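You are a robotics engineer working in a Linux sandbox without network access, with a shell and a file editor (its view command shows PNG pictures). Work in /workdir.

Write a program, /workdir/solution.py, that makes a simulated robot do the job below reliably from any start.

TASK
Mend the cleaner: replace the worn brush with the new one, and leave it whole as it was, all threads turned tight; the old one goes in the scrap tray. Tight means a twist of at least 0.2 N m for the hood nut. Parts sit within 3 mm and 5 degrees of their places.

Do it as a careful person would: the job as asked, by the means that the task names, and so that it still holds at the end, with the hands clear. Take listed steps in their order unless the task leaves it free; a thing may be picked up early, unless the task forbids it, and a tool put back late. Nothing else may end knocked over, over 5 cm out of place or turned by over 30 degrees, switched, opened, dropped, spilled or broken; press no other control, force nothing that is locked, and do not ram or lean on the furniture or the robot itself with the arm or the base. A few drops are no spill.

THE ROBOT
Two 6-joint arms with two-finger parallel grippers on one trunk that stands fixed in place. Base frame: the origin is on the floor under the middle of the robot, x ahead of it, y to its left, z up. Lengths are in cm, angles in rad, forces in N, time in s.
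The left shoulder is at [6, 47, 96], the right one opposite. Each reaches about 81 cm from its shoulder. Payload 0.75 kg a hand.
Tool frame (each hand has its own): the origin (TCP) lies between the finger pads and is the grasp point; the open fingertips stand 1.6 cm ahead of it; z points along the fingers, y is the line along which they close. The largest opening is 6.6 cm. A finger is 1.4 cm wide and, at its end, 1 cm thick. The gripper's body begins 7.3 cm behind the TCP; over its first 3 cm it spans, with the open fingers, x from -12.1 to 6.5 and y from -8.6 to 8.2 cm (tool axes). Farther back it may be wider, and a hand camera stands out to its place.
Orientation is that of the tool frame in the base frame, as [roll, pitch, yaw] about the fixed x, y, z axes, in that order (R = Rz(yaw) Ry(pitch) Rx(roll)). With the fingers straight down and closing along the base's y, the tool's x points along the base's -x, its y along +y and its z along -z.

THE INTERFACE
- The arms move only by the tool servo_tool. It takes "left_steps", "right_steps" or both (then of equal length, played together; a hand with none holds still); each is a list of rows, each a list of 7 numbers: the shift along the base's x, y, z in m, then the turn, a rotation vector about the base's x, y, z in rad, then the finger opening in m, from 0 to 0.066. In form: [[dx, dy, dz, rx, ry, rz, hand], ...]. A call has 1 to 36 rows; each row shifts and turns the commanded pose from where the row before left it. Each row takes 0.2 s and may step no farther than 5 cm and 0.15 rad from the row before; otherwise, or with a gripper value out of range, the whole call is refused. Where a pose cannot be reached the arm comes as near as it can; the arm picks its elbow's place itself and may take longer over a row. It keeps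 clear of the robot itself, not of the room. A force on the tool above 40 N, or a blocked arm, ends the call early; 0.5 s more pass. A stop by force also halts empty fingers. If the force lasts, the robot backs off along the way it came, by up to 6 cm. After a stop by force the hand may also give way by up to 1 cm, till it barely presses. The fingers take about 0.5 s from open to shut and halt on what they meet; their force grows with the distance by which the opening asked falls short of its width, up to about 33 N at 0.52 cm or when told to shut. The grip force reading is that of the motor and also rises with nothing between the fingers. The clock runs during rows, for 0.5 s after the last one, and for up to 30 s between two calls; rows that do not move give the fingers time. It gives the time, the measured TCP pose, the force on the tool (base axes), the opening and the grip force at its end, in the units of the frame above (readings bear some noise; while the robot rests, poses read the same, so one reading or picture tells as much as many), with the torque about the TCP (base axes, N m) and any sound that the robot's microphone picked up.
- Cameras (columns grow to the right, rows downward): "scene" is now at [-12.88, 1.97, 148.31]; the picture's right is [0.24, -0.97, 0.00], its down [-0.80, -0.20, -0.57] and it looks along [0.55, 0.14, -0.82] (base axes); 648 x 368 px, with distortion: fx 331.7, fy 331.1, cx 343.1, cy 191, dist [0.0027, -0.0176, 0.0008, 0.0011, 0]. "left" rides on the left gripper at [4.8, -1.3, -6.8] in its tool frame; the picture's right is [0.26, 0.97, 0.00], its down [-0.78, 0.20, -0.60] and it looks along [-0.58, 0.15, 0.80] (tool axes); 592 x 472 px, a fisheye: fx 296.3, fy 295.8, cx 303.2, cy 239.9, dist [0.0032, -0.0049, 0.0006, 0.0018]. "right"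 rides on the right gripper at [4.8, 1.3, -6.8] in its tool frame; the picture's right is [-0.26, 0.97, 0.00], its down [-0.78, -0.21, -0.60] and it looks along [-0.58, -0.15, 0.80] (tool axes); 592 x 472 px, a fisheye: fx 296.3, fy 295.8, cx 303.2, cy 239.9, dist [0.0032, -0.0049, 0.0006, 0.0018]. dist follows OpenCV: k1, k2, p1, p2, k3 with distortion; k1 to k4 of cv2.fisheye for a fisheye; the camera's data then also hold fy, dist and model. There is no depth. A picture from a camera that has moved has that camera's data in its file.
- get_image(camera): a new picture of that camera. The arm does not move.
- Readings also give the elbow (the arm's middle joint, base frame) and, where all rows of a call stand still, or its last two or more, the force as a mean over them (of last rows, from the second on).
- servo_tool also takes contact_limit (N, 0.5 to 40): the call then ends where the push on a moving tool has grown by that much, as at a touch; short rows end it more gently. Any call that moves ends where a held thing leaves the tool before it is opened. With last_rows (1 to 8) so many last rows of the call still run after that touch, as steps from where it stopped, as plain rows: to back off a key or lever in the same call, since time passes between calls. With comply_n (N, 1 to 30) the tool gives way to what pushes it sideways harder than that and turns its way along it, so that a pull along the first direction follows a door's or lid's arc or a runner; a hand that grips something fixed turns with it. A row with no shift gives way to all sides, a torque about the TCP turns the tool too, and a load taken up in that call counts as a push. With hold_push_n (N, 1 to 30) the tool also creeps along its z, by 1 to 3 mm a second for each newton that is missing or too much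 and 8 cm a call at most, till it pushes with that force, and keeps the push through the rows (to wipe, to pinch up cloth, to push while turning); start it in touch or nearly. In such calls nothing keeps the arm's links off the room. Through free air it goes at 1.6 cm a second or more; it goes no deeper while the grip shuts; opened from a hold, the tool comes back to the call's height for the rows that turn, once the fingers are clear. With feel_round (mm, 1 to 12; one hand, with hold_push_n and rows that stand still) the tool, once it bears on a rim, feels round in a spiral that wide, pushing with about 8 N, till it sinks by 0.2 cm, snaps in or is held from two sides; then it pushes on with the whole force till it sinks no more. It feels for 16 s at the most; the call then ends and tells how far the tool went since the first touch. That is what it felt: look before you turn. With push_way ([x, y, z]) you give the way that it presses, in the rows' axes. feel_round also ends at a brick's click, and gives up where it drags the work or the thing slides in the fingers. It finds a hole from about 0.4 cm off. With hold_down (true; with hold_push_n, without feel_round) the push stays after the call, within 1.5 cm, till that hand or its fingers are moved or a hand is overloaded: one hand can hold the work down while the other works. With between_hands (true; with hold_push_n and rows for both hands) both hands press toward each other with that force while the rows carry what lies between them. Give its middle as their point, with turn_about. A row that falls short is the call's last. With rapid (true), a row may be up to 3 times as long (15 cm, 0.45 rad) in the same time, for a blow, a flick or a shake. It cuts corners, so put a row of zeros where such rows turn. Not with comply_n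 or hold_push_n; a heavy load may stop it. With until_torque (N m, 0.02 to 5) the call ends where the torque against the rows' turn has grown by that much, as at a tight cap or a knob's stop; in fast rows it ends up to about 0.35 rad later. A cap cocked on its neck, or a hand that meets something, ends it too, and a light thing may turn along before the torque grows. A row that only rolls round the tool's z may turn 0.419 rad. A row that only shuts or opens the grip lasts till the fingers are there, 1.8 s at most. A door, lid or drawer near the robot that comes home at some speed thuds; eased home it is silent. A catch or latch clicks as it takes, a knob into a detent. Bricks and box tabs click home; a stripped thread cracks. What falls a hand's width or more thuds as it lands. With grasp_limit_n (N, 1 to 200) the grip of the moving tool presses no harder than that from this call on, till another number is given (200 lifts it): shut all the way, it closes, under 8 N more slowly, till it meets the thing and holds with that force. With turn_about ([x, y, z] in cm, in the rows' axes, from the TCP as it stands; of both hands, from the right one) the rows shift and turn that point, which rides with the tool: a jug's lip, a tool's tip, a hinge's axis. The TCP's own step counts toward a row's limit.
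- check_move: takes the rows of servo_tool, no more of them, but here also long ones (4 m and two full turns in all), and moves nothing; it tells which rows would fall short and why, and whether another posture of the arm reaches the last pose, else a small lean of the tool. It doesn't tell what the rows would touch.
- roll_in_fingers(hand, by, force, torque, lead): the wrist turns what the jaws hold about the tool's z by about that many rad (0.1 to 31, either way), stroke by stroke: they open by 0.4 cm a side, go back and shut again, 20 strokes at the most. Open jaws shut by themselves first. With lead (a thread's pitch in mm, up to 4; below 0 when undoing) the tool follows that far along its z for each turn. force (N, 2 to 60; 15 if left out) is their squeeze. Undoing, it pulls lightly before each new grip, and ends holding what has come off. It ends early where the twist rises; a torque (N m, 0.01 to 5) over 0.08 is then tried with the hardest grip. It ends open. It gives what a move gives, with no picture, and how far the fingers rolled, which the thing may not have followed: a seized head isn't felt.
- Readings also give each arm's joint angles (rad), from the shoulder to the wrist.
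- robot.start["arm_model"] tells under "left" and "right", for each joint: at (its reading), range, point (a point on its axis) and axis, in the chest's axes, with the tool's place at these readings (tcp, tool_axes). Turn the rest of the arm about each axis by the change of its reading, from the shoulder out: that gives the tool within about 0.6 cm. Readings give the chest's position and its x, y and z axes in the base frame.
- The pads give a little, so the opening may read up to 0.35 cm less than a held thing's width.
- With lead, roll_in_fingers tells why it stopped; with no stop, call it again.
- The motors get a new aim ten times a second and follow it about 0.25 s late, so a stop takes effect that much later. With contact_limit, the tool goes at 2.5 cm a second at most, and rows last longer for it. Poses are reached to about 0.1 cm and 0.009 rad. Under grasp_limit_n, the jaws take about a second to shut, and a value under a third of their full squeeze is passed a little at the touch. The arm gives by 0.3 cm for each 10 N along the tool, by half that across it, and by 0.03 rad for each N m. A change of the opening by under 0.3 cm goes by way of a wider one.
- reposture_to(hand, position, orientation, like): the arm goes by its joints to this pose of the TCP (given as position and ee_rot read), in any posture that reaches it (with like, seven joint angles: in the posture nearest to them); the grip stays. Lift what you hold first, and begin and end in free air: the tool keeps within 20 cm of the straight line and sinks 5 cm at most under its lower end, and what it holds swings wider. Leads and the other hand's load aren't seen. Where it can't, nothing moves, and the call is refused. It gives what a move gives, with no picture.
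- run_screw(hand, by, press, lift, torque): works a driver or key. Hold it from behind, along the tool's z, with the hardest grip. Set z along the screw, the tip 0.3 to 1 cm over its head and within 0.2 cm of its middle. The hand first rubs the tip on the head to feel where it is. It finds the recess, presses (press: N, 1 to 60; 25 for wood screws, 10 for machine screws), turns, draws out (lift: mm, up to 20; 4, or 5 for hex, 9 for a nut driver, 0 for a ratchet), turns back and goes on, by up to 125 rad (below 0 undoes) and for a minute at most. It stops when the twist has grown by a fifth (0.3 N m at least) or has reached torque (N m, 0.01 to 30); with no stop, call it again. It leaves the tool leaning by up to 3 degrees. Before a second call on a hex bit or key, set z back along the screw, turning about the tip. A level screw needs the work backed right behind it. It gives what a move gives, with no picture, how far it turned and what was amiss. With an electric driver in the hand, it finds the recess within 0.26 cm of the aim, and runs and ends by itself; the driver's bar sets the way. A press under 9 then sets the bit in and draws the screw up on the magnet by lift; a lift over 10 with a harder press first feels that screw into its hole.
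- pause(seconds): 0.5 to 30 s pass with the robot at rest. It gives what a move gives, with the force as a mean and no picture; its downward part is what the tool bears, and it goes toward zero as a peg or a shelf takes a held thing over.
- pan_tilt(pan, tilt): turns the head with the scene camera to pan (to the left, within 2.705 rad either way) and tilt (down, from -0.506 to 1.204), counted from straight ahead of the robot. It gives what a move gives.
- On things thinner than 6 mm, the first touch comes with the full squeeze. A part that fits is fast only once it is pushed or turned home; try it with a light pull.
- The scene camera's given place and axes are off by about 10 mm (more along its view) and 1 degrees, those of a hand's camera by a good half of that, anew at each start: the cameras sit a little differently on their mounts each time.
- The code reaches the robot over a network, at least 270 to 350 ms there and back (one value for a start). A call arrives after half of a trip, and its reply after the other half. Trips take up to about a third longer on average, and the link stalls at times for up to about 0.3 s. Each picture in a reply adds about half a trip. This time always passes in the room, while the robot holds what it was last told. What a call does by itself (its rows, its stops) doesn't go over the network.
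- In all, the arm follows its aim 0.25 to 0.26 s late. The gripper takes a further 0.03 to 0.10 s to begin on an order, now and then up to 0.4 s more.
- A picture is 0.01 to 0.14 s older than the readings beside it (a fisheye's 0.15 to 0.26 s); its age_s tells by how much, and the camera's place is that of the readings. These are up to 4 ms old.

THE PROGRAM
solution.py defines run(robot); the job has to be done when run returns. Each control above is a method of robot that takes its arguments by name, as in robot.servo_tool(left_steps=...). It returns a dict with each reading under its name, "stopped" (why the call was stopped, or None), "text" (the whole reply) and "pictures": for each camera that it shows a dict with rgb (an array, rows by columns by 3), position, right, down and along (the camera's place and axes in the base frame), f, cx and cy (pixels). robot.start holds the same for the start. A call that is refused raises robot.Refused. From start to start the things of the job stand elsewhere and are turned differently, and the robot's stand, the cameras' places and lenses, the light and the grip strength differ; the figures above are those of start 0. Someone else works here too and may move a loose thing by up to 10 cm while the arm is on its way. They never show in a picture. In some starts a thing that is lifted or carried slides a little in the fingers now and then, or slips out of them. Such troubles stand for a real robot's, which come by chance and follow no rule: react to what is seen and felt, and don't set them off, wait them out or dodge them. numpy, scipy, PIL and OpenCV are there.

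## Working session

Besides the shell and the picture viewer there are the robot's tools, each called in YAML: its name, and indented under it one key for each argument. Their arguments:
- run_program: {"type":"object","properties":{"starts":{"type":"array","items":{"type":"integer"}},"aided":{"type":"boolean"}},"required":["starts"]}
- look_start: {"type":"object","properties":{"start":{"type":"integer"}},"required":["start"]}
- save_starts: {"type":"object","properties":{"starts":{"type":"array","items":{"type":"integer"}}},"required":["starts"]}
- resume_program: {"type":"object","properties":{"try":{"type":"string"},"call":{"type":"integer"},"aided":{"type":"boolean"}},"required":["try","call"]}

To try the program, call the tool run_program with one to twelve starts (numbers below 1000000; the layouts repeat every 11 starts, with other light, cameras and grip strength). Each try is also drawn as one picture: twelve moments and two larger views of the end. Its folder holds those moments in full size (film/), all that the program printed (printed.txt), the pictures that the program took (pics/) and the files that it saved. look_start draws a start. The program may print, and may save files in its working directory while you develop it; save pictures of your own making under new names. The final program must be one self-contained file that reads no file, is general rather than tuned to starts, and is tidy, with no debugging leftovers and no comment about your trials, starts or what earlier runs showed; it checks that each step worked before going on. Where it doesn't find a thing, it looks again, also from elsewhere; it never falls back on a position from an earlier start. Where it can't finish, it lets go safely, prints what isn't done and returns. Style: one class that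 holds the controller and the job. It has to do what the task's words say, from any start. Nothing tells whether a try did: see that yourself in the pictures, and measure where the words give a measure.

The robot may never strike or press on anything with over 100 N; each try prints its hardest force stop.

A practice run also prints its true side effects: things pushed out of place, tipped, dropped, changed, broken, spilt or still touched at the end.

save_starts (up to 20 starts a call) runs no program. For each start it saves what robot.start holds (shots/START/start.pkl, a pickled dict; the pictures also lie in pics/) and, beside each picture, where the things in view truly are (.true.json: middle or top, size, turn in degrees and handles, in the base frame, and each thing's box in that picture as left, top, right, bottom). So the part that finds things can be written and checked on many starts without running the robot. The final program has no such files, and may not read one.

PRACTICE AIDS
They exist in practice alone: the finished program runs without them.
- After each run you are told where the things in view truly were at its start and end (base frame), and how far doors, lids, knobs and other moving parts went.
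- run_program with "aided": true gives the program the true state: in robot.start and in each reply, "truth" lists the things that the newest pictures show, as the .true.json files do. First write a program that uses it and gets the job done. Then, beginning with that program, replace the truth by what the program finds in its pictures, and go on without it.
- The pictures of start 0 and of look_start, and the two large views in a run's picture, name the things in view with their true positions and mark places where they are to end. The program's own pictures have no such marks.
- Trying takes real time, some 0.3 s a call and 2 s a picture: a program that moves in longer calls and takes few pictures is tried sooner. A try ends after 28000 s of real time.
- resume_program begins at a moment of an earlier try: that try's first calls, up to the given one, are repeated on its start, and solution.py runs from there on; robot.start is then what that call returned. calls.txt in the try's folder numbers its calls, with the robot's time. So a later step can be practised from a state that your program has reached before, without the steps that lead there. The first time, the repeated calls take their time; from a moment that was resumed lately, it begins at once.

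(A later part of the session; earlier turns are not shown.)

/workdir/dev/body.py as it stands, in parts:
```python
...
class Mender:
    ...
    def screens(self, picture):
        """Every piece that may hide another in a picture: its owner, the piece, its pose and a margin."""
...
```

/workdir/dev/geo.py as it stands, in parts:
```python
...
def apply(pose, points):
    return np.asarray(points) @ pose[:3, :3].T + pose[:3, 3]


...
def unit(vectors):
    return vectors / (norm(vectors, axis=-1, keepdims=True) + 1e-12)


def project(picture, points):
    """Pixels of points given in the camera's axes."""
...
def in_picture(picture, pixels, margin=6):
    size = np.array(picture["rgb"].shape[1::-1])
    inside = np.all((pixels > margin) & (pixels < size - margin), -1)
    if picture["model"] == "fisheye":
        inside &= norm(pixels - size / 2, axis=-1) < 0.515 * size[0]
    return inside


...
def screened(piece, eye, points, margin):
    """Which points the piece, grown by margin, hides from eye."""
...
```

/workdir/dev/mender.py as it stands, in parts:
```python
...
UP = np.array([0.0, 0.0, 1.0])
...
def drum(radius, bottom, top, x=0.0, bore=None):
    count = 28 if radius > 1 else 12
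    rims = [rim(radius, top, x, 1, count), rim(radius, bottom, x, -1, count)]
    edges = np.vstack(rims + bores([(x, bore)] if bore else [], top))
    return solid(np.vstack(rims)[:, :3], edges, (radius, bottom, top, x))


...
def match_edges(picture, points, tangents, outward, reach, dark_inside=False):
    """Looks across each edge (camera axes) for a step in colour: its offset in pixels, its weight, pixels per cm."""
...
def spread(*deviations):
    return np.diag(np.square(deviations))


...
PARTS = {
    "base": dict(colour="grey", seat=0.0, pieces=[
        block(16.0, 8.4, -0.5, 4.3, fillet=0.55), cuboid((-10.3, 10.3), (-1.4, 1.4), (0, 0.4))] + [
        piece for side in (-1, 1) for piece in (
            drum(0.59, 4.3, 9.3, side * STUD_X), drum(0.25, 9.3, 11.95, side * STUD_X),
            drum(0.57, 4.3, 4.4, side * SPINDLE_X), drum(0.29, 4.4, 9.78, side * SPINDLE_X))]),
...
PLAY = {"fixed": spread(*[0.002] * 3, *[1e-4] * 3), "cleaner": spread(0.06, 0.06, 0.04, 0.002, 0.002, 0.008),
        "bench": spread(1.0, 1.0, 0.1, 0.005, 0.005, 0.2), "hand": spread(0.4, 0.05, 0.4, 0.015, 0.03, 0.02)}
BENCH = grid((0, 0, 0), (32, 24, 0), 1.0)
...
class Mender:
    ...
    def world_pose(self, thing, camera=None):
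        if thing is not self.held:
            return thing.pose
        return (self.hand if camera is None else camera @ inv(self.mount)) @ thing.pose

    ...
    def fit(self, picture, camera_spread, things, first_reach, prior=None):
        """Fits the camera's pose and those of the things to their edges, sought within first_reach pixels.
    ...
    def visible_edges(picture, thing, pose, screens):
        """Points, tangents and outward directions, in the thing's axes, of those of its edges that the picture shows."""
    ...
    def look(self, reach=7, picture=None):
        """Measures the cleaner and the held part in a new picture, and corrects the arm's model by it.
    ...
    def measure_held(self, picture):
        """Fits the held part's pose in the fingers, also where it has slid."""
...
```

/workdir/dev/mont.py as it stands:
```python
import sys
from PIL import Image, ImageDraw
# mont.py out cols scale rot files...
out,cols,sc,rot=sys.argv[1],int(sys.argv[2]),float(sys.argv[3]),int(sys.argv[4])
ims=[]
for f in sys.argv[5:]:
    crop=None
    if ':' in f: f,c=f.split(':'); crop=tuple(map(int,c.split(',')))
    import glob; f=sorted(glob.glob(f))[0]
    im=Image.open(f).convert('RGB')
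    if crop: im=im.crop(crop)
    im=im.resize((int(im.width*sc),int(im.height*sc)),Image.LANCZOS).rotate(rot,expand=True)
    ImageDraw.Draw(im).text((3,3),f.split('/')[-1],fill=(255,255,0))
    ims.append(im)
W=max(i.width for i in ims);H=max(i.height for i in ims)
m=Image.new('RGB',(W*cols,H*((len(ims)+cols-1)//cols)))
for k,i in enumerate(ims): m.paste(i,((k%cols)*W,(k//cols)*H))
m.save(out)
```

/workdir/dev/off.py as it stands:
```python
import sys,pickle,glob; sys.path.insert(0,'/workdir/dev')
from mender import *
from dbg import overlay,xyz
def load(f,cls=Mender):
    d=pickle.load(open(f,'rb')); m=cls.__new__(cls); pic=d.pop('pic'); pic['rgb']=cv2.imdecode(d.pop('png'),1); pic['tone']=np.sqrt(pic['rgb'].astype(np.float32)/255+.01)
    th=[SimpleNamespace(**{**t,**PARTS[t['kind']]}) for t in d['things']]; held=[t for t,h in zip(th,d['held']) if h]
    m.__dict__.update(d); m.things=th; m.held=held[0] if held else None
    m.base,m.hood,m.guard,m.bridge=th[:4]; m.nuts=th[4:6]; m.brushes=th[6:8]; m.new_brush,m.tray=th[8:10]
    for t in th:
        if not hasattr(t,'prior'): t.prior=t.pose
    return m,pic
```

View /tmp/m.png

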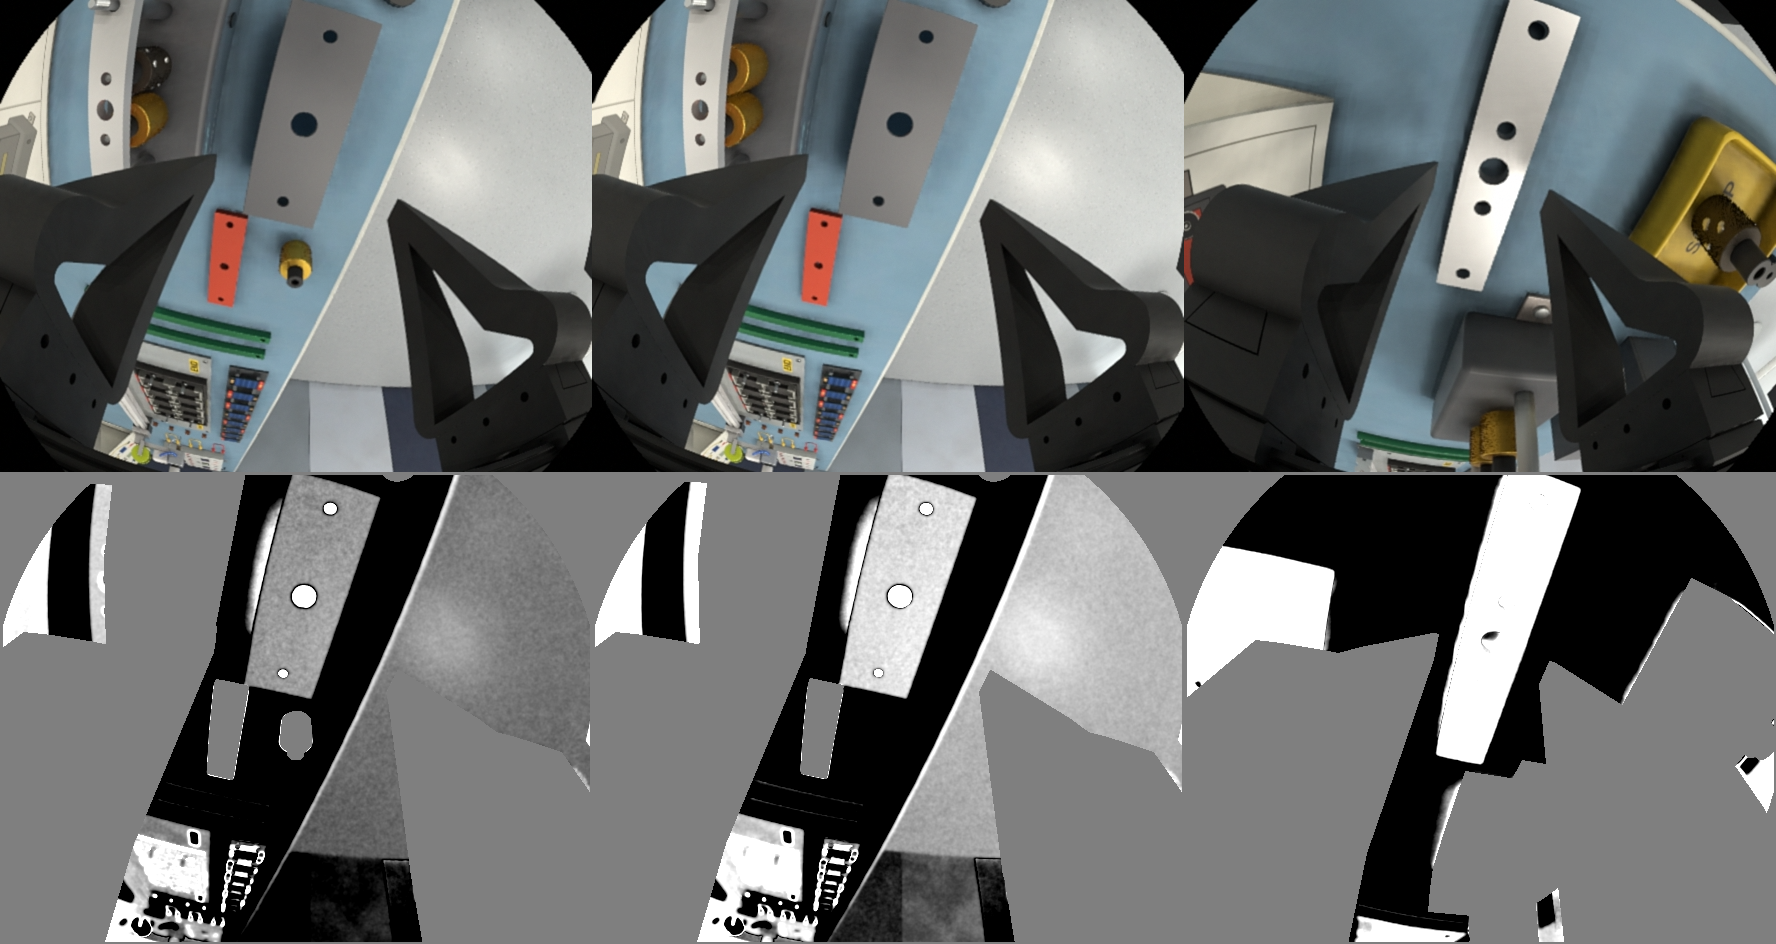

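View /tmp/m2.png

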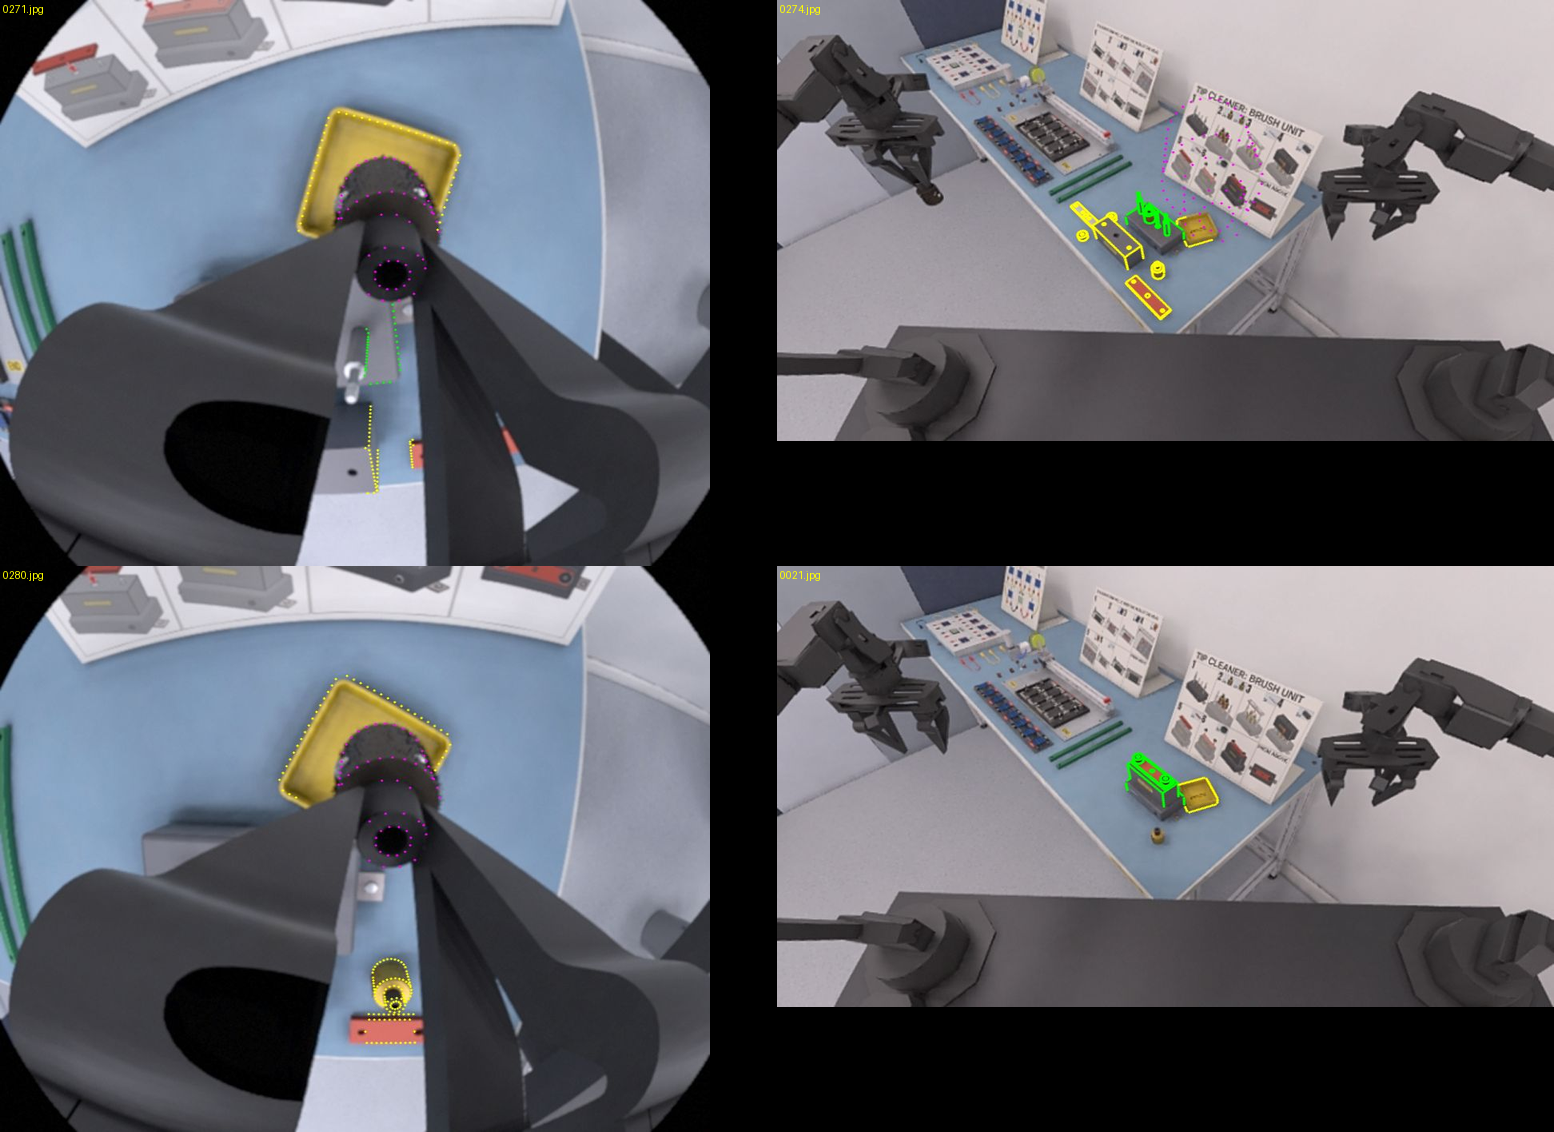

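```bash
cd /workdir; grep -n "parking \[\|== step\|spot" runs/023_start2/log.txt | cut -c1-120; cat > /tmp/c.py <<'E'
import sys,glob; sys.path.insert(0,'/workdir/dev')
from off import *
def show(m):
    xs=np.arange(-32,33); 
    for y in range(24,-25,-2):
        print('%3d'%y,''.join('#' if not m.free[np.argmin(norm(BENCH-(x,y,0),axis=1))] else '.' for x in xs))
fs=sorted(glob.glob('runs/023_start2/ov/*.pkl'))
for f in (fs[12],fs[-1]):
    m,p=load(f); print(f); show(m)
E
python3 /tmp/c.py; dev/sl 023_start2 100 200 | grep -v "TRUE\|fingers" | cut -c1-150 | head -90
```

```text
1:[   0    0.0] == step 0
34:[  21   45.4] spot tray True m=0.88 [-14.84  -2.3   -0.01  49.34   0.04]
36:[  21   45.4] spot brush True m=0.85 [ 8.79 -9.88  0.01  0.    0.01]
38:[  21   45.4] parking [ 0. 11.  0.  0.  0.]
40:[  21   45.4] parking [-17.  11.   0.   0.   0.]
42:[  21   45.4] parking [17. 11.  0.  0.  0.]
44:[  21   45.4] parking [11. 16.  0.  0.  0.]
46:[  21   45.4] parking [15.  6.  0.  0.  0.]
47:[  21   45.4] == step 1
128:[  99  217.0] parking [11. 16.  0.  0.  0.]
139:[ 107  238.2] spot nut True m=0.96 [11.05 16.02  0.    0.    0.  ]
140:[ 107  238.2] == step 2
217:[ 182  399.7] parking [13.  6.  0.  0.  0.]
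229:[ 191  421.3] spot nut True m=0.96 [12.83  5.94  0.01 -0.    0.01]
230:[ 191  421.3] == step 3
250:[ 202  440.3] parking [-17.  11.   0.   0.   0.]
261:[ 211  462.1] spot guard True m=0.97 [-16.86  11.12   0.1    0.85   0.07]
262:[ 211  462.1] == step 4
runs/023_start2/ov/0045.pkl
 24 #################################################################
 22 #################################################################
 20 #################################################################
 18 ########.........................................................
 16 ######...........................................................
 14 ######...........................................................
 12 ######...........................................................
 10 ######...........................................................
  8 ######...........................................................
  6 ######...........................................................
  4 ######...........#......##################.......................
  2 ######.........#####....#####################....................
  0 ######.......################################....................
 -2 ######.....#####################################.................
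 -4 ######......######################################...............
 -6 ######.......###########..#########################..............
 -8 ######.........#######.........#####################.............
-10 ######............##..............#.#..############..............
-12 ######...................................#####...................
-14 ######......................................###..................
-16 ######...........................................................
-18 ######...........##..............................................
-20 ######..........#########........................................
-22 ######.........#################.................................
-24 ######.........########################..........................
runs/023_start2/ov/0226.pkl
 24 #################################################################
 22 #################################################################
 20 #################################################################
 18 ######...........................................................
 16 ######...........................................................
 14 ######...........................................................
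 12 ######...........................................................
 10 ######...........................................................
  8 ######...........................................................
  6 ######......................................................#....
  4 ######.......#...#......##################.......................
  2 ######.....#...#####....##################..................#....
  0 ######.....#.##############################......................
 -2 ######.....##############################...........###....#.....
 -4 ######......#############################........................
 -6 ######.......########............................................
 -8 ######.........#####.............................................
-10 ######............##....................####.....................
-12 ######....................................####...................
-14 ######...........................................................
-16 ######...........................................................
-18 ######...........##..............................................
-20 ######..........#########.#......................................
-22 ######.........##################................................
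-24 ######.........#########################.........................
[100 223.6] move 17 [11.03 15.98 16.54 173.24 0.4 ] err [0.07 -0.03 0.1 ] F [3.4 -2.4 -0.8] gap 2.41
[101 226.7] move 7 [11.03 15.98 5.44 173.24 0.4 ] err [-0.01 -0.1 0.07] F [1.2 -0.6 -1. ] gap 2.41
[102 226.7] look m=0.50 hand [11.18 15.75 5.55 173.6 0.28] corr [0.15 -0.13 0.04] 0.3deg held m=0.69 [-0.08 0.04 2.08] [0.46 0.56] at [11.25 15.79 3.4
[103 231.0] push 9 [10.93 15.95 1.68 173.24 0.73] err [0.01 0.12 0.33] F [2. -0.9 3.8] gap 2.41
[106 238.2] push 12 [10.95 15.96 16.2 173.38 0.73] err [-0.07 0.18 0.03] F [-6.7 2.2 -3.2] gap 4.09
[107 238.2] look m=0.72 hand [10.89 16.09 16.24 173.16 0.99] corr [0.01 -0.05 0.01] 0.3deg
[107 238.2] search 1.00 [11.09 16.04 0. 0. 0. ] 0.0s
[107 238.2] spot nut True m=0.96 [11.05 16.02 0. 0. 0. ]
[107 238.2] == step 2
[107 238.2] > unscrew nut
[109 246.5] move 23 [5.57 0.12 16.2 -40.88 3.56] err [-0.11 0.02 0.3 ] F [-2.2 1.2 -0.7] gap 4.09
[110 248.8] move 3 [5.57 0.12 15.29 -40.88 3.54] err [-0.11 0.02 -0.05] F [-10.7 7. -3.7] gap 4.09
[111 248.8] look m=0.91 hand [5.42 0.2 15.25 -40.63 3.4 ] corr [-0.04 0.06 0.01] 0.1deg
[112 252.2] move 4 [5.57 0.1 13.3 -40.94 2.52] err [0.08 -0.06 -0.01] F [-4.9 3. -2.2] gap 4.09
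[114 257.1] roll 2.5 {} ->2.487 [5.59 0. 13.38 -115.32 2.76] twist -0.05 gap 2.38
[115 259.5] push 4 [5.59 0. 14.58 -115.33 2.87] err [0.01 0.04 -1.22] F [28.2 -17.9 -0.5] gap 2.33
[118 264.3] move 3 [5.62 -0.01 13.87 -115.58 2.64] err [-0.01 0.03 -0.16] F [15.2 -9.9 1.2] gap 4.06
[119 267.9] roll -2.5 {} ->-2.496 [5.6 -0.01 14.19 -40.56 2.7 ] twist -0.00 gap 4.06
[120 267.9] look m=0.85 hand [5.58 -0.03 14.19 -40.63 2.76] corr [-0.02 -0.02 0. ] 0.1deg
[121 271.1] move 3 [5.57 0.1 13.38 -40.99 2.56] err [0.08 -0.18 0.4 ] F [7.2 -3.7 2.7] gap 4.06
[122 273.4] move 3 [5.57 0.1 13.38 -40.99 2.56] err [0.12 -0.05 0.04] F [-1.8 1.1 -1. ] gap 4.06
[124 278.3] roll 2.5 {} ->2.487 [5.57 0.01 13.37 -115.39 2.76] twist -0.02 gap 2.4
[125 280.8] push 4 [5.57 0.01 14.57 -115.4 2.82] err [-0.02 -0.02 -1. ] F [10.8 -6.9 -3.4] gap 2.4
[128 285.6] move 3 [5.66 0.07 13.79 -115.43 2.28] err [0.01 -0.06 0.1 ] F [13.5 -8.7 2. ] gap 4.12
[129 289.3] roll -2.5 {} ->-2.494 [5.58 -0.02 14.08 -40.58 2.56] twist 0.00 gap 4.12
[130 289.3] look m=0.86 hand [5.57 0.02 14.03 -40.58 2.48] corr [-0.01 0.03 -0.05] 0.1deg
[131 292.5] move 3 [5.57 0.1 13.46 -40.98 2.66] err [0.05 -0. -0.24] F [3.5 -1.7 -2.4] gap 4.12
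[133 297.5] roll 2.5 {} ->2.492 [5.7 0.13 13.33 -114.99 2.51] twist -0.02 gap 2.35
[134 300.0] push 4 [5.7 0.13 14.53 -114.99 2.61] err [-0.05 0.05 -1.22] F [23.4 -14.8 -8.4] gap 2.35
[137 304.7] move 3 [5.62 0.25 13.49 -115.02 1.98] err [-0.03 0.13 -0.5 ] F [10.5 -7.2 -1.9] gap 4.07
[138 308.4] roll -2.5 {} ->-2.496 [5.63 0.21 13.95 -40.65 2.28] twist -0.02 gap 4.07
[139 308.4] look m=0.86 hand [5.6 0.21 13.93 -40.65 2.28] corr [-0.03 -0. -0.02] 0.0deg
[140 311.6] move 3 [5.57 0.1 13.53 -40.94 2.72] err [0.04 0.07 -0.11] F [17.3 -11.3 1.5] gap 4.07
[142 316.5] roll 2.5 {} ->2.489 [5.62 0.16 13.48 -115.14 2.38] twist -0.05 gap 2.39
[143 319.0] push 4 [5.62 0.17 14.68 -115.15 2.57] err [-0.01 0.04 -1.16] F [1.5 -1.4 -14.1] gap 2.39
[146 323.7] move 3 [5.61 0.15 13.93 -115.01 2.15] err [0.01 -0.04 0.29] F [9.7 -6.4 0.8] gap 4.12
[147 327.4] roll -2.5 {} ->-2.491 [5.57 0.05 14.22 -40.41 2.45] twist -0.00 gap 4.12
[148 327.4] look m=0.87 hand [5.57 0.05 14.23 -40.41 2.48] corr [-0. -0.01 0.01] 0.0deg
[149 330.4] move 3 [5.57 0.1 13.61 -40.94 2.78] err [0.01 0.02 -0.04] F [15.9 -10.9 1.6] gap 4.12
[151 335.4] roll 2.5 {} ->2.491 [5.56 0.05 13.79 -115.17 2.88] twist -0.05 gap 2.37
[152 337.8] push 4 [5.56 0.06 14.99 -115.17 3.04] err [-0.05 0.03 -1.19] F [-12.2 8.7 -17.3] gap 2.37
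[155 342.6] move 3 [5.52 0.08 14.32 -114.97 2.54] err [-0. 0.01 0.09] F [-8. 4.4 -2.8] gap 4.06
[156 346.2] roll -2.5 {} ->-2.491 [5.54 -0.09 15.08 -40.51 3.24] twist 0.01 gap 4.06
[157 346.2] look m=0.85 hand [5.55 -0.07 15.06 -40.5 3.22] corr [0.02 0.01 -0.02] 0.0deg
[158 349.5] move 3 [5.57 0.1 13.69 -40.94 2.83] err [0.03 -0.02 0.41] F [-12.4 7.4 -3. ] gap 4.06
[159 351.8] move 3 [5.57 0.1 13.69 -40.94 2.83] err [0.03 0.02 0.04] F [5.1 -3.6 -0.9] gap 4.06
[161 356.7] roll 2.5 {} ->2.491 [5.63 0.09 13.71 -115.03 2.84] twist -0.02 gap 2.41
[162 359.1] push 4 [5.63 0.09 14.9 -115.03 2.92] err [-0.01 0.04 -1.07] F [4.4 -3. -13.6] gap 2.39
[165 363.9] move 3 [5.6 0.24 13.9 -115.01 2.16] err [0. -0.01 -0.01] F [-2.7 1.5 -1.7] gap 4.08
[166 367.6] roll -2.5 {} ->-2.491 [5.56 0.24 14.1 -40.41 2.31] twist -0.04 gap 4.08
[167 367.6] look m=0.86 hand [5.55 0.24 14.14 -40.43 2.34] corr [-0.01 -0. 0.04] 0.0deg
[168 370.7] move 3 [5.56 0.1 13.77 -40.95 2.88] err [-0. -0.01 -0.05] F [5.6 -3.8 -0.4] gap 4.08
[170 375.8] roll 2.5 {} ->2.501 [5.52 0.09 13.75 -114.59 2.82] twist -0.04 gap 2.38
[171 378.3] push 4 [5.52 0.09 14.95 -114.6 2.89] err [0.11 0.03 -1.13] F [28.3 -17.9 -0.2] gap 2.38
[174 383.0] move 3 [5.61 0.14 14.16 -114.18 2.47] err [-0.02 0.1 -0.23] F [-6.3 3.9 -3.4] gap 4.08
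[175 386.8] roll -2.5 {} ->-2.491 [5.62 0.09 14.53 -40.42 2.86] twist 0.05 gap 4.08
[176 386.8] look m=0.85 hand [5.61 0.09 14.57 -40.46 2.88] corr [-0.02 -0. 0.04] 0.0deg
[177 389.9] move 3 [5.56 0.1 13.85 -40.97 2.91] err [0.05 -0.03 -0.02] F [-1.8 0.8 -1.9] gap 4.08
[179 394.8] roll 2.5 {} ->2.494 [5.6 0.13 13.9 -114.91 2.83] twist -0.01 gap 2.36
[180 397.2] push 4 [5.6 0.13 15.1 -114.91 2.91] err [0.01 -0.06 -0.12] F [12.7 -8.1 0. ] gap 2.36
[181 399.7] push 4 [5.6 0.12 16.81 -114.82 4.12] err [-0.01 0.04 -0.71] F [23.2 -15.9 0.4] gap 2.36
[182 399.7] look m=0.87 hand [5.61 0.18 16.04 -114.79 3.72] corr [0.02 0.02 -0.06] 0.0deg held m=0.69 [-0.09 0.01 2.14] [2.24 1.32] at [5.67 0.13 13.9
[182 399.7] > plan_parking nut
[182 399.7] parking [13. 6. 0. 0. 0.]
[182 399.7] > put_down
[183 403.0] push 3 [5.6 0.19 16.82 -114.8 3.95] err [0.01 -0.04 0.02] F [15.3 -9.7 2.3] gap 2.36
[184 407.1] move 12 [12.98 5.94 16.74 169.27 2.6 ] err [0.13 0.07 -0. ] F [-6.5 2.1 -3.1] gap 2.36
[185 410.2] move 7 [12.98 5.94 5.64 169.27 2.6 ] err [0.05 0.01 0.15] F [-9. 3.7 -0.5] gap 2.36
[186 410.2] look m=0.54 hand [13.05 5.98 5.79 169.71 2.69] corr [0.02 0.02 0. ] 0.2deg held m=0.68 [-0.31 0.06 2.46] [1.57 1.1 ] at [13.28 6.06 3.32 -
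[187 414.7] push 9 [12.75 5.94 2.07 169.24 1.92] err [0.04 0.04 0. ] F [2.5 -2. -1. ] gap 2.36
[190 421.3] push 12 [12.77 5.93 16.2 169.48 1.99] err [-0.01 -0. -0.07] F [14.5 -6.7 1.1] gap 4.05
[191 421.3] look m=0.82 hand [12.75 5.87 16.21 169.81 1.83] corr [0. -0.05 0.08] 0.2deg
[191 421.3] search 1.00 [12.87 5.96 0. 0. 0. ] 0.0s
[191 421.3] spot nut True m=0.96 [12.83 5.94 0.01 -0. 0.01]
[191 421.3] == step 3
[191 421.3] > pick guard
[193 426.6] move 8 [0.34 0.03 16.2 179.97 1.32] err [-0.05 0.03 0.1 ] F [-11.4 8.3 -2.8] gap 4.76
[194 428.8] move 3 [0.35 -0. 14. 179.97 0. ] err [-0.05 0.02 0.12] F [-11.3 8.6 -3.4] gap 4.76
[195 428.8] look m=0.89 hand [0.31 0.02 14.13 -179.92 0.02] corr [0.01 0.01 0.02] 0.1deg
[196 431.9] move 3 [0.33 0.02 13.42 -179.97 0.03] err [0. -0.19 0.57] F [7.8 -5.6 2. ] gap 4.76
[197 434.1] move 3 [0.33 0.02 13.42 -179.97 0.03] err [-0.02 -0.01 0.06] F [-7.4 6.1 -3.5] gap 4.76
[198 436.4] move 3 [0.33 0.02 12.17 -179.97 0.03] err [-0.02 -0.02 -0.04] F [17.5 -13.5 2.2] gap 4.8
[200 440.3] push 5 [0.31 0.02 16.29 -179.95 1.38] err [-0.01 0.05 -0.47] F [7.7 -5.6 -1.5] gap 3.11
```

```bash
cd /workdir; grep -h "held m" runs/023_start{0,2,8}/log.txt | sed 's/  */ /g' | awk '{print}' | grep -v "\] \[[^]]* [^]]* [^]]*\] at" | sed 's/hand.*held/held/' | head -0; for r in 0 2 8; do echo $r; awk '/== step 3/{exit} /held m/' runs/023_start$r/log.txt | sed 's/  */ /g; s/hand.*held/held/'; done; python3 dev/mont.py /tmp/m.png 3 1.7 0 runs/023_start2/ov/0182.jpg:330,130,660,430 runs/023_start2/ov/0186.jpg:330,130,660,430 runs/023_start2/ov/0102.jpg:330,130,660,430 runs/023_start0/ov/0179.jpg:330,130,660,430 runs/023_start0/ov/0182.jpg:330,130,660,430  runs/023_start0/ov/0100.jpg:330,130,660,430
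```

```text
0
[ 97 208.5] look m=0.87 held m=0.71 [-0.32 0.05 2.3 ] [1.39 0.1 ] at [ -5.58 0.3 14.21 -73.89 1.51]
[ 100 216.3] look m=0.50 held m=0.71 [-0.33 0.05 2.31] [1.7 0.07] at [ -10.93 15.02 3.52 -120.14 0.3 ]
[ 179 389.2] look m=0.88 held m=0.79 [-0.16 0.05 2.17] [ 1.47 -0.1 ] at [ 5.53 0.35 14.16 -73.91 1.66]
[ 182 397.7] look m=0.50 held m=0.74 [-0.18 0.05 2.17] [ 1.43 -0.37] at [ -15.94 16.01 3.44 -149.83 0.35]
2
[ 99 217.0] look m=0.80 held m=0.72 [0.03 0. 1.94] [0.28 0.29] at [ -5.69 0.1 14.46 -73.59 0.42]
[ 102 226.7] look m=0.50 held m=0.69 [-0.08 0.04 2.08] [0.46 0.56] at [ 11.25 15.79 3.47 -134.64 0.5 ]
[ 182 399.7] look m=0.87 held m=0.69 [-0.09 0.01 2.14] [2.24 1.32] at [ 5.67 0.13 13.9 -73.96 3.75]
[ 186 410.2] look m=0.54 held m=0.68 [-0.31 0.06 2.46] [1.57 1.1 ] at [ 13.28 6.06 3.32 -149.54 0.78]
8
[ 109 235.5] look m=0.92 held m=0.67 [0.08 0.03 2.04] [-1.22 0.22] at [ -5.7 0.02 14.17 -74.27 1.37]
[ 112 244.5] look m=0.50 held m=0.60 [-0.1 0.04 2.24] [0.49 0.23] at [ 13.09 15.93 3.28 -134.93 1.71]
[ 193 415.0] look m=0.88 held m=0.69 [-0.22 0.06 2.67] [1.69 1.32] at [ 5.74 0.07 14.05 -73.91 4.53]
[ 197 425.3] look m=0.52 held m=0.64 [-0.05 0.02 2.51] [0.75 0.97] at [ 12.86 5.96 3.64 -149.54 0.97]
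```

View /tmp/m.png

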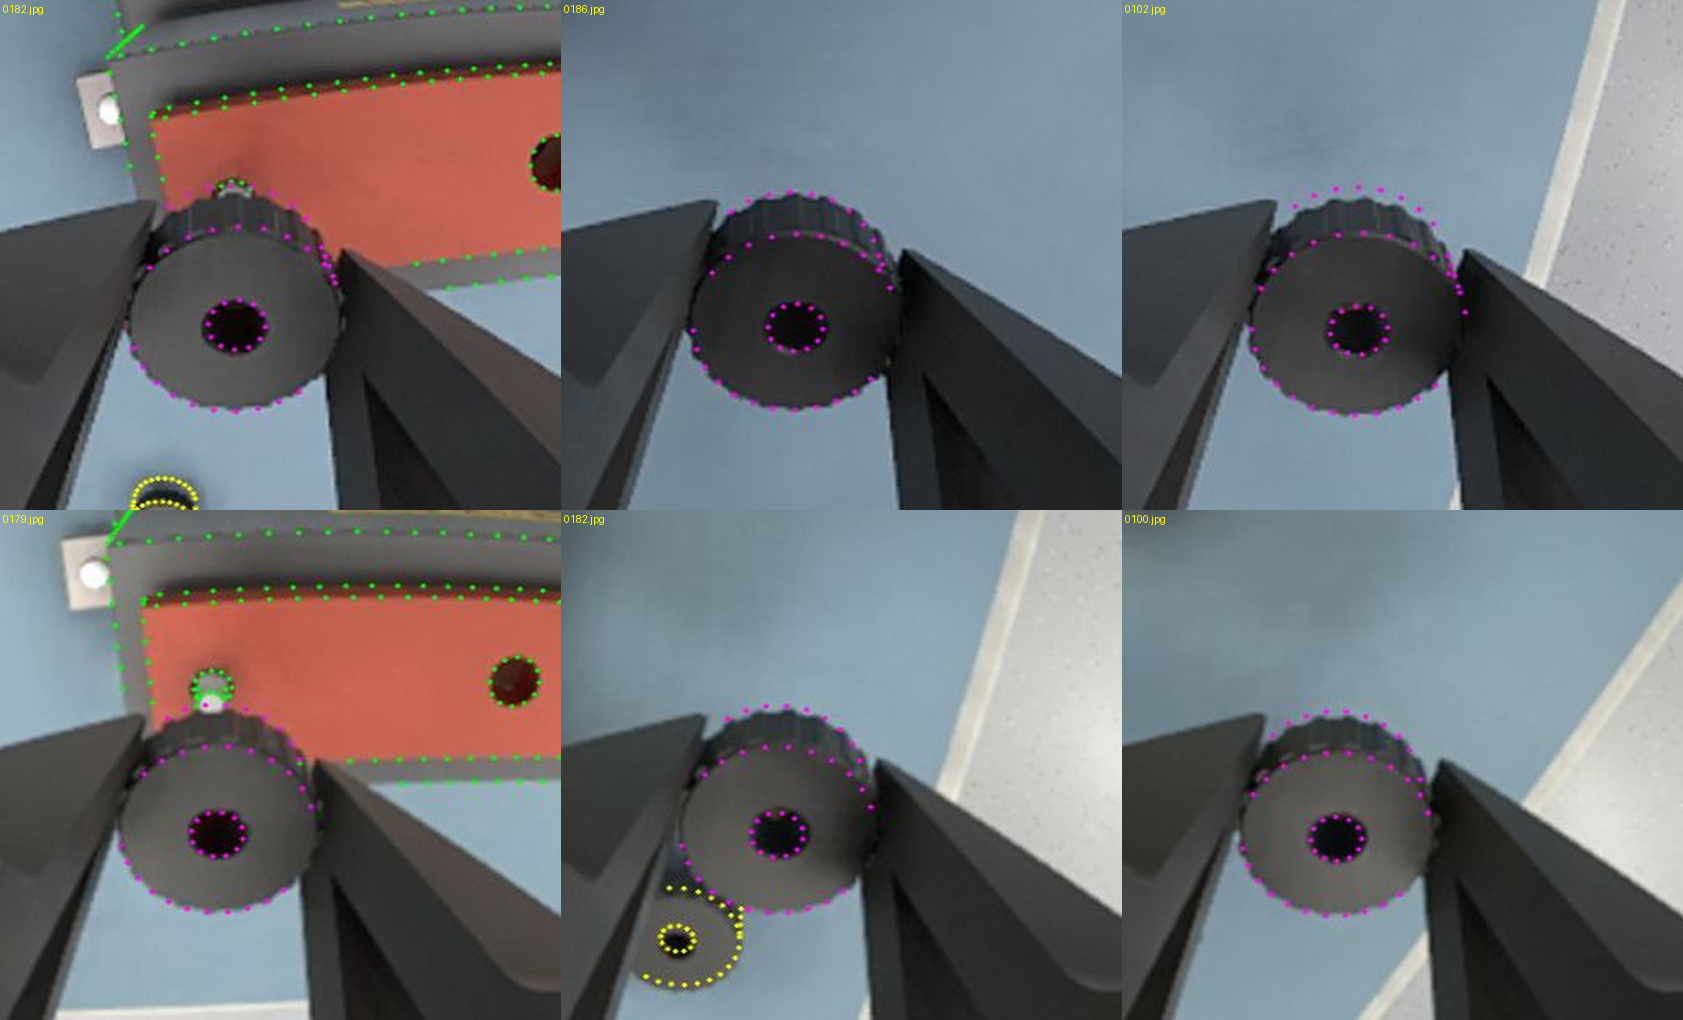

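```bash
cd /workdir; cat > /tmp/c.py <<'E'
import sys,glob; sys.path.insert(0,'/workdir/dev')
from off import *
# rectified views of seated nuts: virtual pinhole looking at the nut, with z up
ims=[]
cands=[]
for f in sorted(glob.glob('runs/023_start[028]/ov/*.pkl')):
    n=int(f[-8:-4])
    if n>45 and n<180 or n<12: continue
    m,p=load(f)
    if p['model']!='fisheye': continue
    for t in m.nuts:
        if t.place in('cleaner','bench'):
            c=apply(t.pose,[0,0,.7]); e=p['pose'][:3,3]; d=norm(e-c); el=np.degrees(np.arcsin((e-c)[2]/d))
            u=project(p,apply(inv(p['pose']),c))
            if in_picture(p,u,25) and not any(screened(pc,apply(inv(P),e),apply(inv(P),c[None]),.3)[0] for o,pc,P,_ in m.screens(p) if o is not t and (o is None or o.kind!='base')): cands.append((el+d*1.0,el,d,f,c,t.place))
cands.sort(key=lambda a:a[0])
for _,el,d,f,c,pl in cands[:8]:
    m,p=load(f); e=p['pose'][:3,3]; z=unit(c-e); x=unit(np.cross(z,UP)); y=np.cross(z,x)
    g=np.linspace(-2,2,440); P=c+g[None,:,None]*x+g[:,None,None]*y
    u=project(p,apply(inv(p['pose']),P)).astype(np.float32)
    im=cv2.remap(p['rgb'][...,::-1],u[...,0],u[...,1],cv2.INTER_CUBIC); im=(255*(im/255.)**.6).astype(np.uint8)
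    cv2.putText(im,'%s el%.0f d%.0f %s'%(f[-20:],el,d,pl),(3,14),0,.45,(0,255,255)); ims.append(im)
cv2.imwrite('/tmp/m.png',np.vstack([np.hstack(ims[:4]),np.hstack(ims[4:])]))
E
python3 /tmp/c.py
```

```text
(no output)
```

View /tmp/m.png

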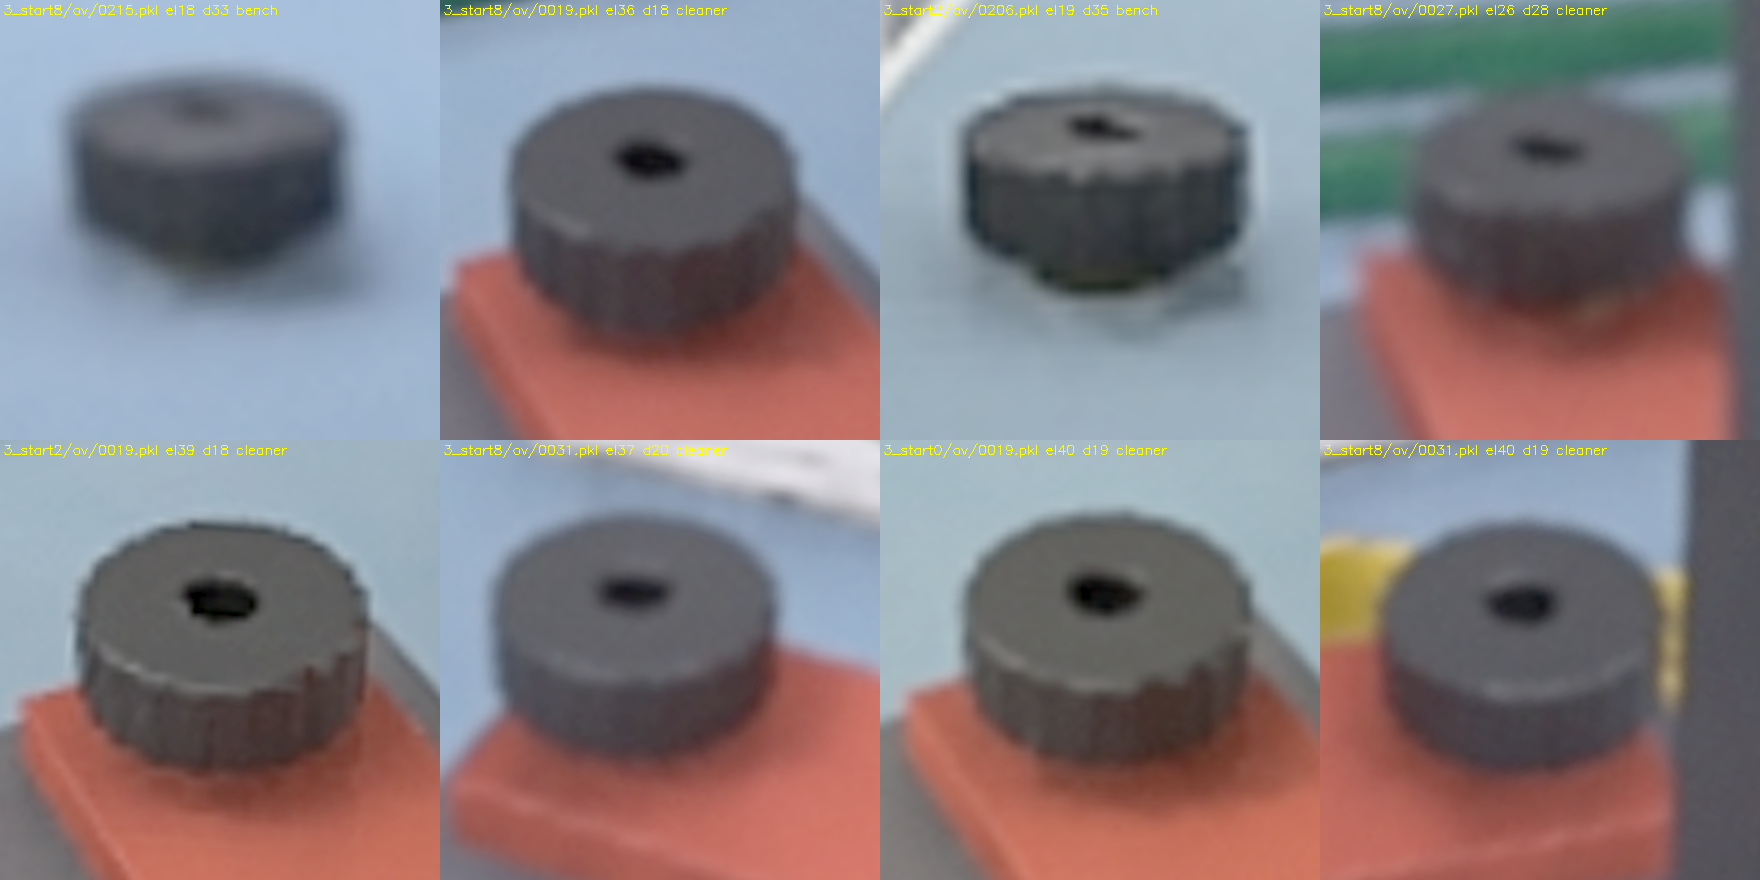

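```bash
cd /workdir; cat > /tmp/c.py <<'E'
import sys,glob; sys.path.insert(0,'/workdir/dev')
from off import *
import mender
def groups(m,p,t):
    pose=m.world_pose(t,p['pose']); pts,tan,out=m.visible_edges(p,t,pose,m.screens(p)); v=inv(p['pose'])@pose
    if not len(pts): return {}
    o,w,s=match_edges(p,apply(v,pts),tan@v[:3,:3].T,out@v[:3,:3].T,3); r=np.hypot(pts[:,0],pts[:,1])
    g={'bore':r<.5,'top':(r>1)&(pts[:,2]>1.39),'bot':(r>1)&(pts[:,2]<BOT+.01),'side':(r>1)&(abs(tan[:,2])>.9)}
    return {k:(o/s)[q&(w>.2)] for k,q in g.items()}
for R,BOT,bore in((1.27,.4,.34),(1.27,.4,.37),(1.29,.4,.37)):
    PARTS['nut']['pieces']=[drum(R,BOT,1.4,bore=bore),drum(.65,0,BOT)]
    acc={}; zs=[]
    for f in sorted(glob.glob('runs/023_start[0278]/ov/*.pkl')):
        n=int(f[-8:-4])
        if n>36 or n<14: continue
        m,p=load(f)
        if p['model']!='fisheye': continue
        m.look(picture=p)
        for t in m.nuts:
            d=norm(p['pose'][:3,3]-t.pose[:3,3])
            if d>17: continue
            t.spread=spread(.2,.2,.01,.001,.001,.001); m.fit(p,PLAY['fixed'],[t],3)
            for k,v in groups(m,p,t).items(): acc.setdefault(k,[]).extend(v)
    print(R,BOT,bore,{k:(len(v),round(np.median(v),3),round(np.std(v),3)) for k,v in acc.items()})
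    for f in('2/ov/0099','2/ov/0102','2/ov/0182','2/ov/0186','0/ov/0097','0/ov/0100','0/ov/0179','0/ov/0182','8/ov/0109','8/ov/0112','8/ov/0193','8/ov/0197'):
        m,p=load('runs/023_start'+f+'.pkl'); m.held.pose=m.held.prior; m.measure_held(p); t=m.held
        print('  ',f,t.prior[:3,3],t.pose[:3,3],np.degrees(t.pose[:2,2]),round(t.match,2),{k:round(np.median(v),3) for k,v in groups(m,p,t).items() if len(v)})
E
python3 /tmp/c.py 2>&1 | sed 's/np.float64//g'
```

```text
1.27 0.4 0.34 {'bore': (180, (0.008), (0.028)), 'top': (464, (0.0), (0.031)), 'bot': (186, (0.002), (0.029)), 'side': (67, (0.02), (0.032))}
   2/ov/0099 [-0.06  0.    1.97] [-0.07  0.03  2.04] [1.01 0.58] 0.82 {'bore': (0.003), 'top': (0.0), 'bot': (-0.008), 'side': (0.005)}
   2/ov/0102 [-0.06  0.    1.97] [-0.09  0.04  2.08] [0.89 0.46] 0.84 {'bore': (0.001), 'top': (0.004), 'bot': (-0.003), 'side': (0.01)}
   2/ov/0182 [-0.03  0.    2.15] [-0.02 -0.    2.07] [1.14 1.18] 0.83 {'bore': (0.012), 'top': (-0.0), 'bot': (0.006), 'side': (0.014)}
   2/ov/0186 [-0.03  0.    2.15] [-0.04  0.01  2.12] [0.52 1.21] 0.77 {'bore': (-0.0), 'top': (-0.001), 'bot': (0.008), 'side': (-0.002)}
   0/ov/0097 [-0.08  0.    1.98] [-0.13  0.03  2.11] [-1.29 -0.23] 0.89 {'bore': (0.004), 'top': (-0.006), 'bot': (0.011), 'side': (-0.016)}
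   0/ov/0100 [-0.08  0.    1.98] [-0.13  0.03  2.1 ] [-1.2 -0.3] 0.86 {'bore': (0.006), 'top': (-0.007), 'bot': (0.009), 'side': (-0.007)}
   0/ov/0179 [0.05 0.   1.9 ] [0.03 0.03 1.97] [-1.26 -0.58] 0.82 {'bore': (0.001), 'top': (-0.012), 'bot': (0.009)}
   0/ov/0182 [0.05 0.   1.9 ] [0.05 0.02 1.91] [-0.97 -0.47] 0.74 {'bore': (0.002), 'top': (-0.015), 'bot': (-0.006), 'side': (0.051)}
   8/ov/0109 [0.1  0.   1.91] [0.03 0.03 2.09] [-0.64  0.33] 0.74 {'bore': (-0.006), 'top': (-0.005), 'bot': (-0.011), 'side': (-0.013)}
   8/ov/0112 [0.1  0.   1.91] [0.01 0.04 2.11] [0.52 0.48] 0.8 {'bore': (-0.003), 'top': (-0.001), 'bot': (-0.02), 'side': (-0.003)}
   8/ov/0193 [0.08 0.   2.25] [0.04 0.02 2.4 ] [-0.59  1.38] 0.72 {'bore': (0.014), 'top': (-0.013), 'bot': (0.003), 'side': (0.058)}
   8/ov/0197 [0.08 0.   2.25] [-0.05  0.03  2.52] [0.64 0.99] 0.78 {'bore': (0.006), 'top': (0.001), 'bot': (0.016), 'side': (0.064)}
1.27 0.4 0.37 {'bore': (180, (0.003), (0.023)), 'top': (464, (0.002), (0.031)), 'bot': (185, (0.002), (0.029)), 'side': (67, (0.021), (0.032))}
   2/ov/0099 [-0.06  0.    1.97] [-0.07  0.02  2.06] [-0.32  0.22] 0.86 {'bore': (0.003), 'top': (-0.016), 'bot': (0.003), 'side': (0.022)}
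   2/ov/0102 [-0.06  0.    1.97] [-0.06  0.03  2.07] [-1.59  0.11] 0.83 {'bore': (0.001), 'top': (-0.011), 'bot': (0.006), 'side': (0.039)}
   2/ov/0182 [-0.03  0.    2.15] [-0.03  0.    2.09] [1.15 1.26] 0.78 {'bore': (0.015), 'top': (0.001), 'bot': (0.006), 'side': (0.032)}
   2/ov/0186 [-0.03  0.    2.15] [-0.08  0.01  2.18] [0.31 1.08] 0.83 {'bore': (-0.001), 'top': (-0.008), 'bot': (0.032), 'side': (-0.024)}
   0/ov/0097 [-0.08  0.    1.98] [-0.14  0.03  2.13] [-1.28 -0.08] 0.94 {'bore': (-0.004), 'top': (-0.004), 'bot': (0.014), 'side': (-0.021)}
   0/ov/0100 [-0.08  0.    1.98] [-0.14  0.04  2.13] [-1.11 -0.03] 0.94 {'bore': (-0.004), 'top': (-0.004), 'bot': (0.012), 'side': (-0.015)}
   0/ov/0179 [0.05 0.   1.9 ] [0.02 0.03 2.  ] [-1.33 -0.28] 0.93 {'bore': (-0.003), 'top': (-0.007), 'bot': (0.015)}
   0/ov/0182 [0.05 0.   1.9 ] [0.04 0.03 1.93] [-0.16 -0.43] 0.81 {'bore': (0.0), 'top': (0.001), 'bot': (-0.005), 'side': (0.037)}
   8/ov/0109 [0.1  0.   1.91] [0.03 0.03 2.09] [-1.23  0.17] 0.68 {'bore': (-0.001), 'top': (-0.002), 'bot': (-0.007), 'side': (0.048)}
   8/ov/0112 [0.1  0.   1.91] [0.02 0.04 2.1 ] [-0.72  0.37] 0.75 {'bore': (-0.003), 'top': (-0.003), 'bot': (-0.012), 'side': (0.048)}
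   8/ov/0193 [0.08 0.   2.25] [0.02 0.02 2.41] [1.46 1.11] 0.68 {'bore': (0.028), 'top': (-0.004), 'bot': (-0.016), 'side': (0.024)}
   8/ov/0197 [0.08 0.   2.25] [0.01 0.03 2.46] [0.66 1.4 ] 0.65 {'bore': (0.001), 'top': (-0.004), 'bot': (-0.005), 'side': (0.021)}
1.29 0.4 0.37 {'bore': (180, (0.004), (0.023)), 'top': (464, (-0.012), (0.032)), 'bot': (184, (-0.01), (0.03)), 'side': (67, (0.01), (0.028))}
   2/ov/0099 [-0.06  0.    1.97] [-0.13  0.04  2.16] [-0.12  0.42] 0.86 {'bore': (0.002), 'top': (0.001), 'bot': (0.001), 'side': (0.02)}
   2/ov/0102 [-0.06  0.    1.97] [-0.13  0.04  2.16] [0.59 0.19] 0.91 {'bore': (0.0), 'top': (0.008), 'bot': (-0.011), 'side': (0.013)}
   2/ov/0182 [-0.03  0.    2.15] [-0.08  0.02  2.18] [0.86 1.34] 0.77 {'bore': (0.013), 'top': (0.0), 'bot': (0.005), 'side': (0.033)}
   2/ov/0186 [-0.03  0.    2.15] [-0.08  0.02  2.21] [0.45 1.22] 0.78 {'bore': (0.005), 'top': (-0.002), 'bot': (0.005), 'side': (-0.006)}
   0/ov/0097 [-0.08  0.    1.98] [-0.2   0.05  2.23] [-1.48  0.04] 0.94 {'bore': (-0.003), 'top': (-0.006), 'bot': (0.011)}
   0/ov/0100 [-0.08  0.    1.98] [-0.19  0.05  2.21] [-1.31 -0.07] 0.94 {'bore': (-0.0), 'top': (-0.007), 'bot': (0.005)}
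   0/ov/0179 [0.05 0.   1.9 ] [-0.04  0.05  2.09] [-1.5  -0.33] 0.93 {'bore': (-0.001), 'top': (-0.011), 'bot': (0.011)}
   0/ov/0182 [0.05 0.   1.9 ] [-0.02  0.05  2.03] [ 0.09 -0.32] 0.79 {'bore': (0.005), 'top': (-0.011), 'bot': (-0.006)}
   8/ov/0109 [0.1  0.   1.91] [-0.02  0.05  2.17] [-1.43  0.31] 0.68 {'bore': (-0.002), 'top': (-0.002), 'bot': (-0.009), 'side': (0.043)}
   8/ov/0112 [0.1  0.   1.91] [-0.02  0.05  2.17] [-0.35  0.28] 0.73 {'bore': (0.004), 'top': (-0.004), 'bot': (-0.023), 'side': (0.043)}
   8/ov/0193 [0.08 0.   2.25] [-0.02  0.04  2.5 ] [-0.62  1.5 ] 0.72 {'bore': (0.005), 'top': (-0.008), 'bot': (0.002), 'side': (0.061)}
   8/ov/0197 [0.08 0.   2.25] [-0.04  0.05  2.54] [0.13 1.37] 0.7 {'bore': (0.005), 'top': (-0.006), 'bot': (-0.004), 'side': (0.021)}
```

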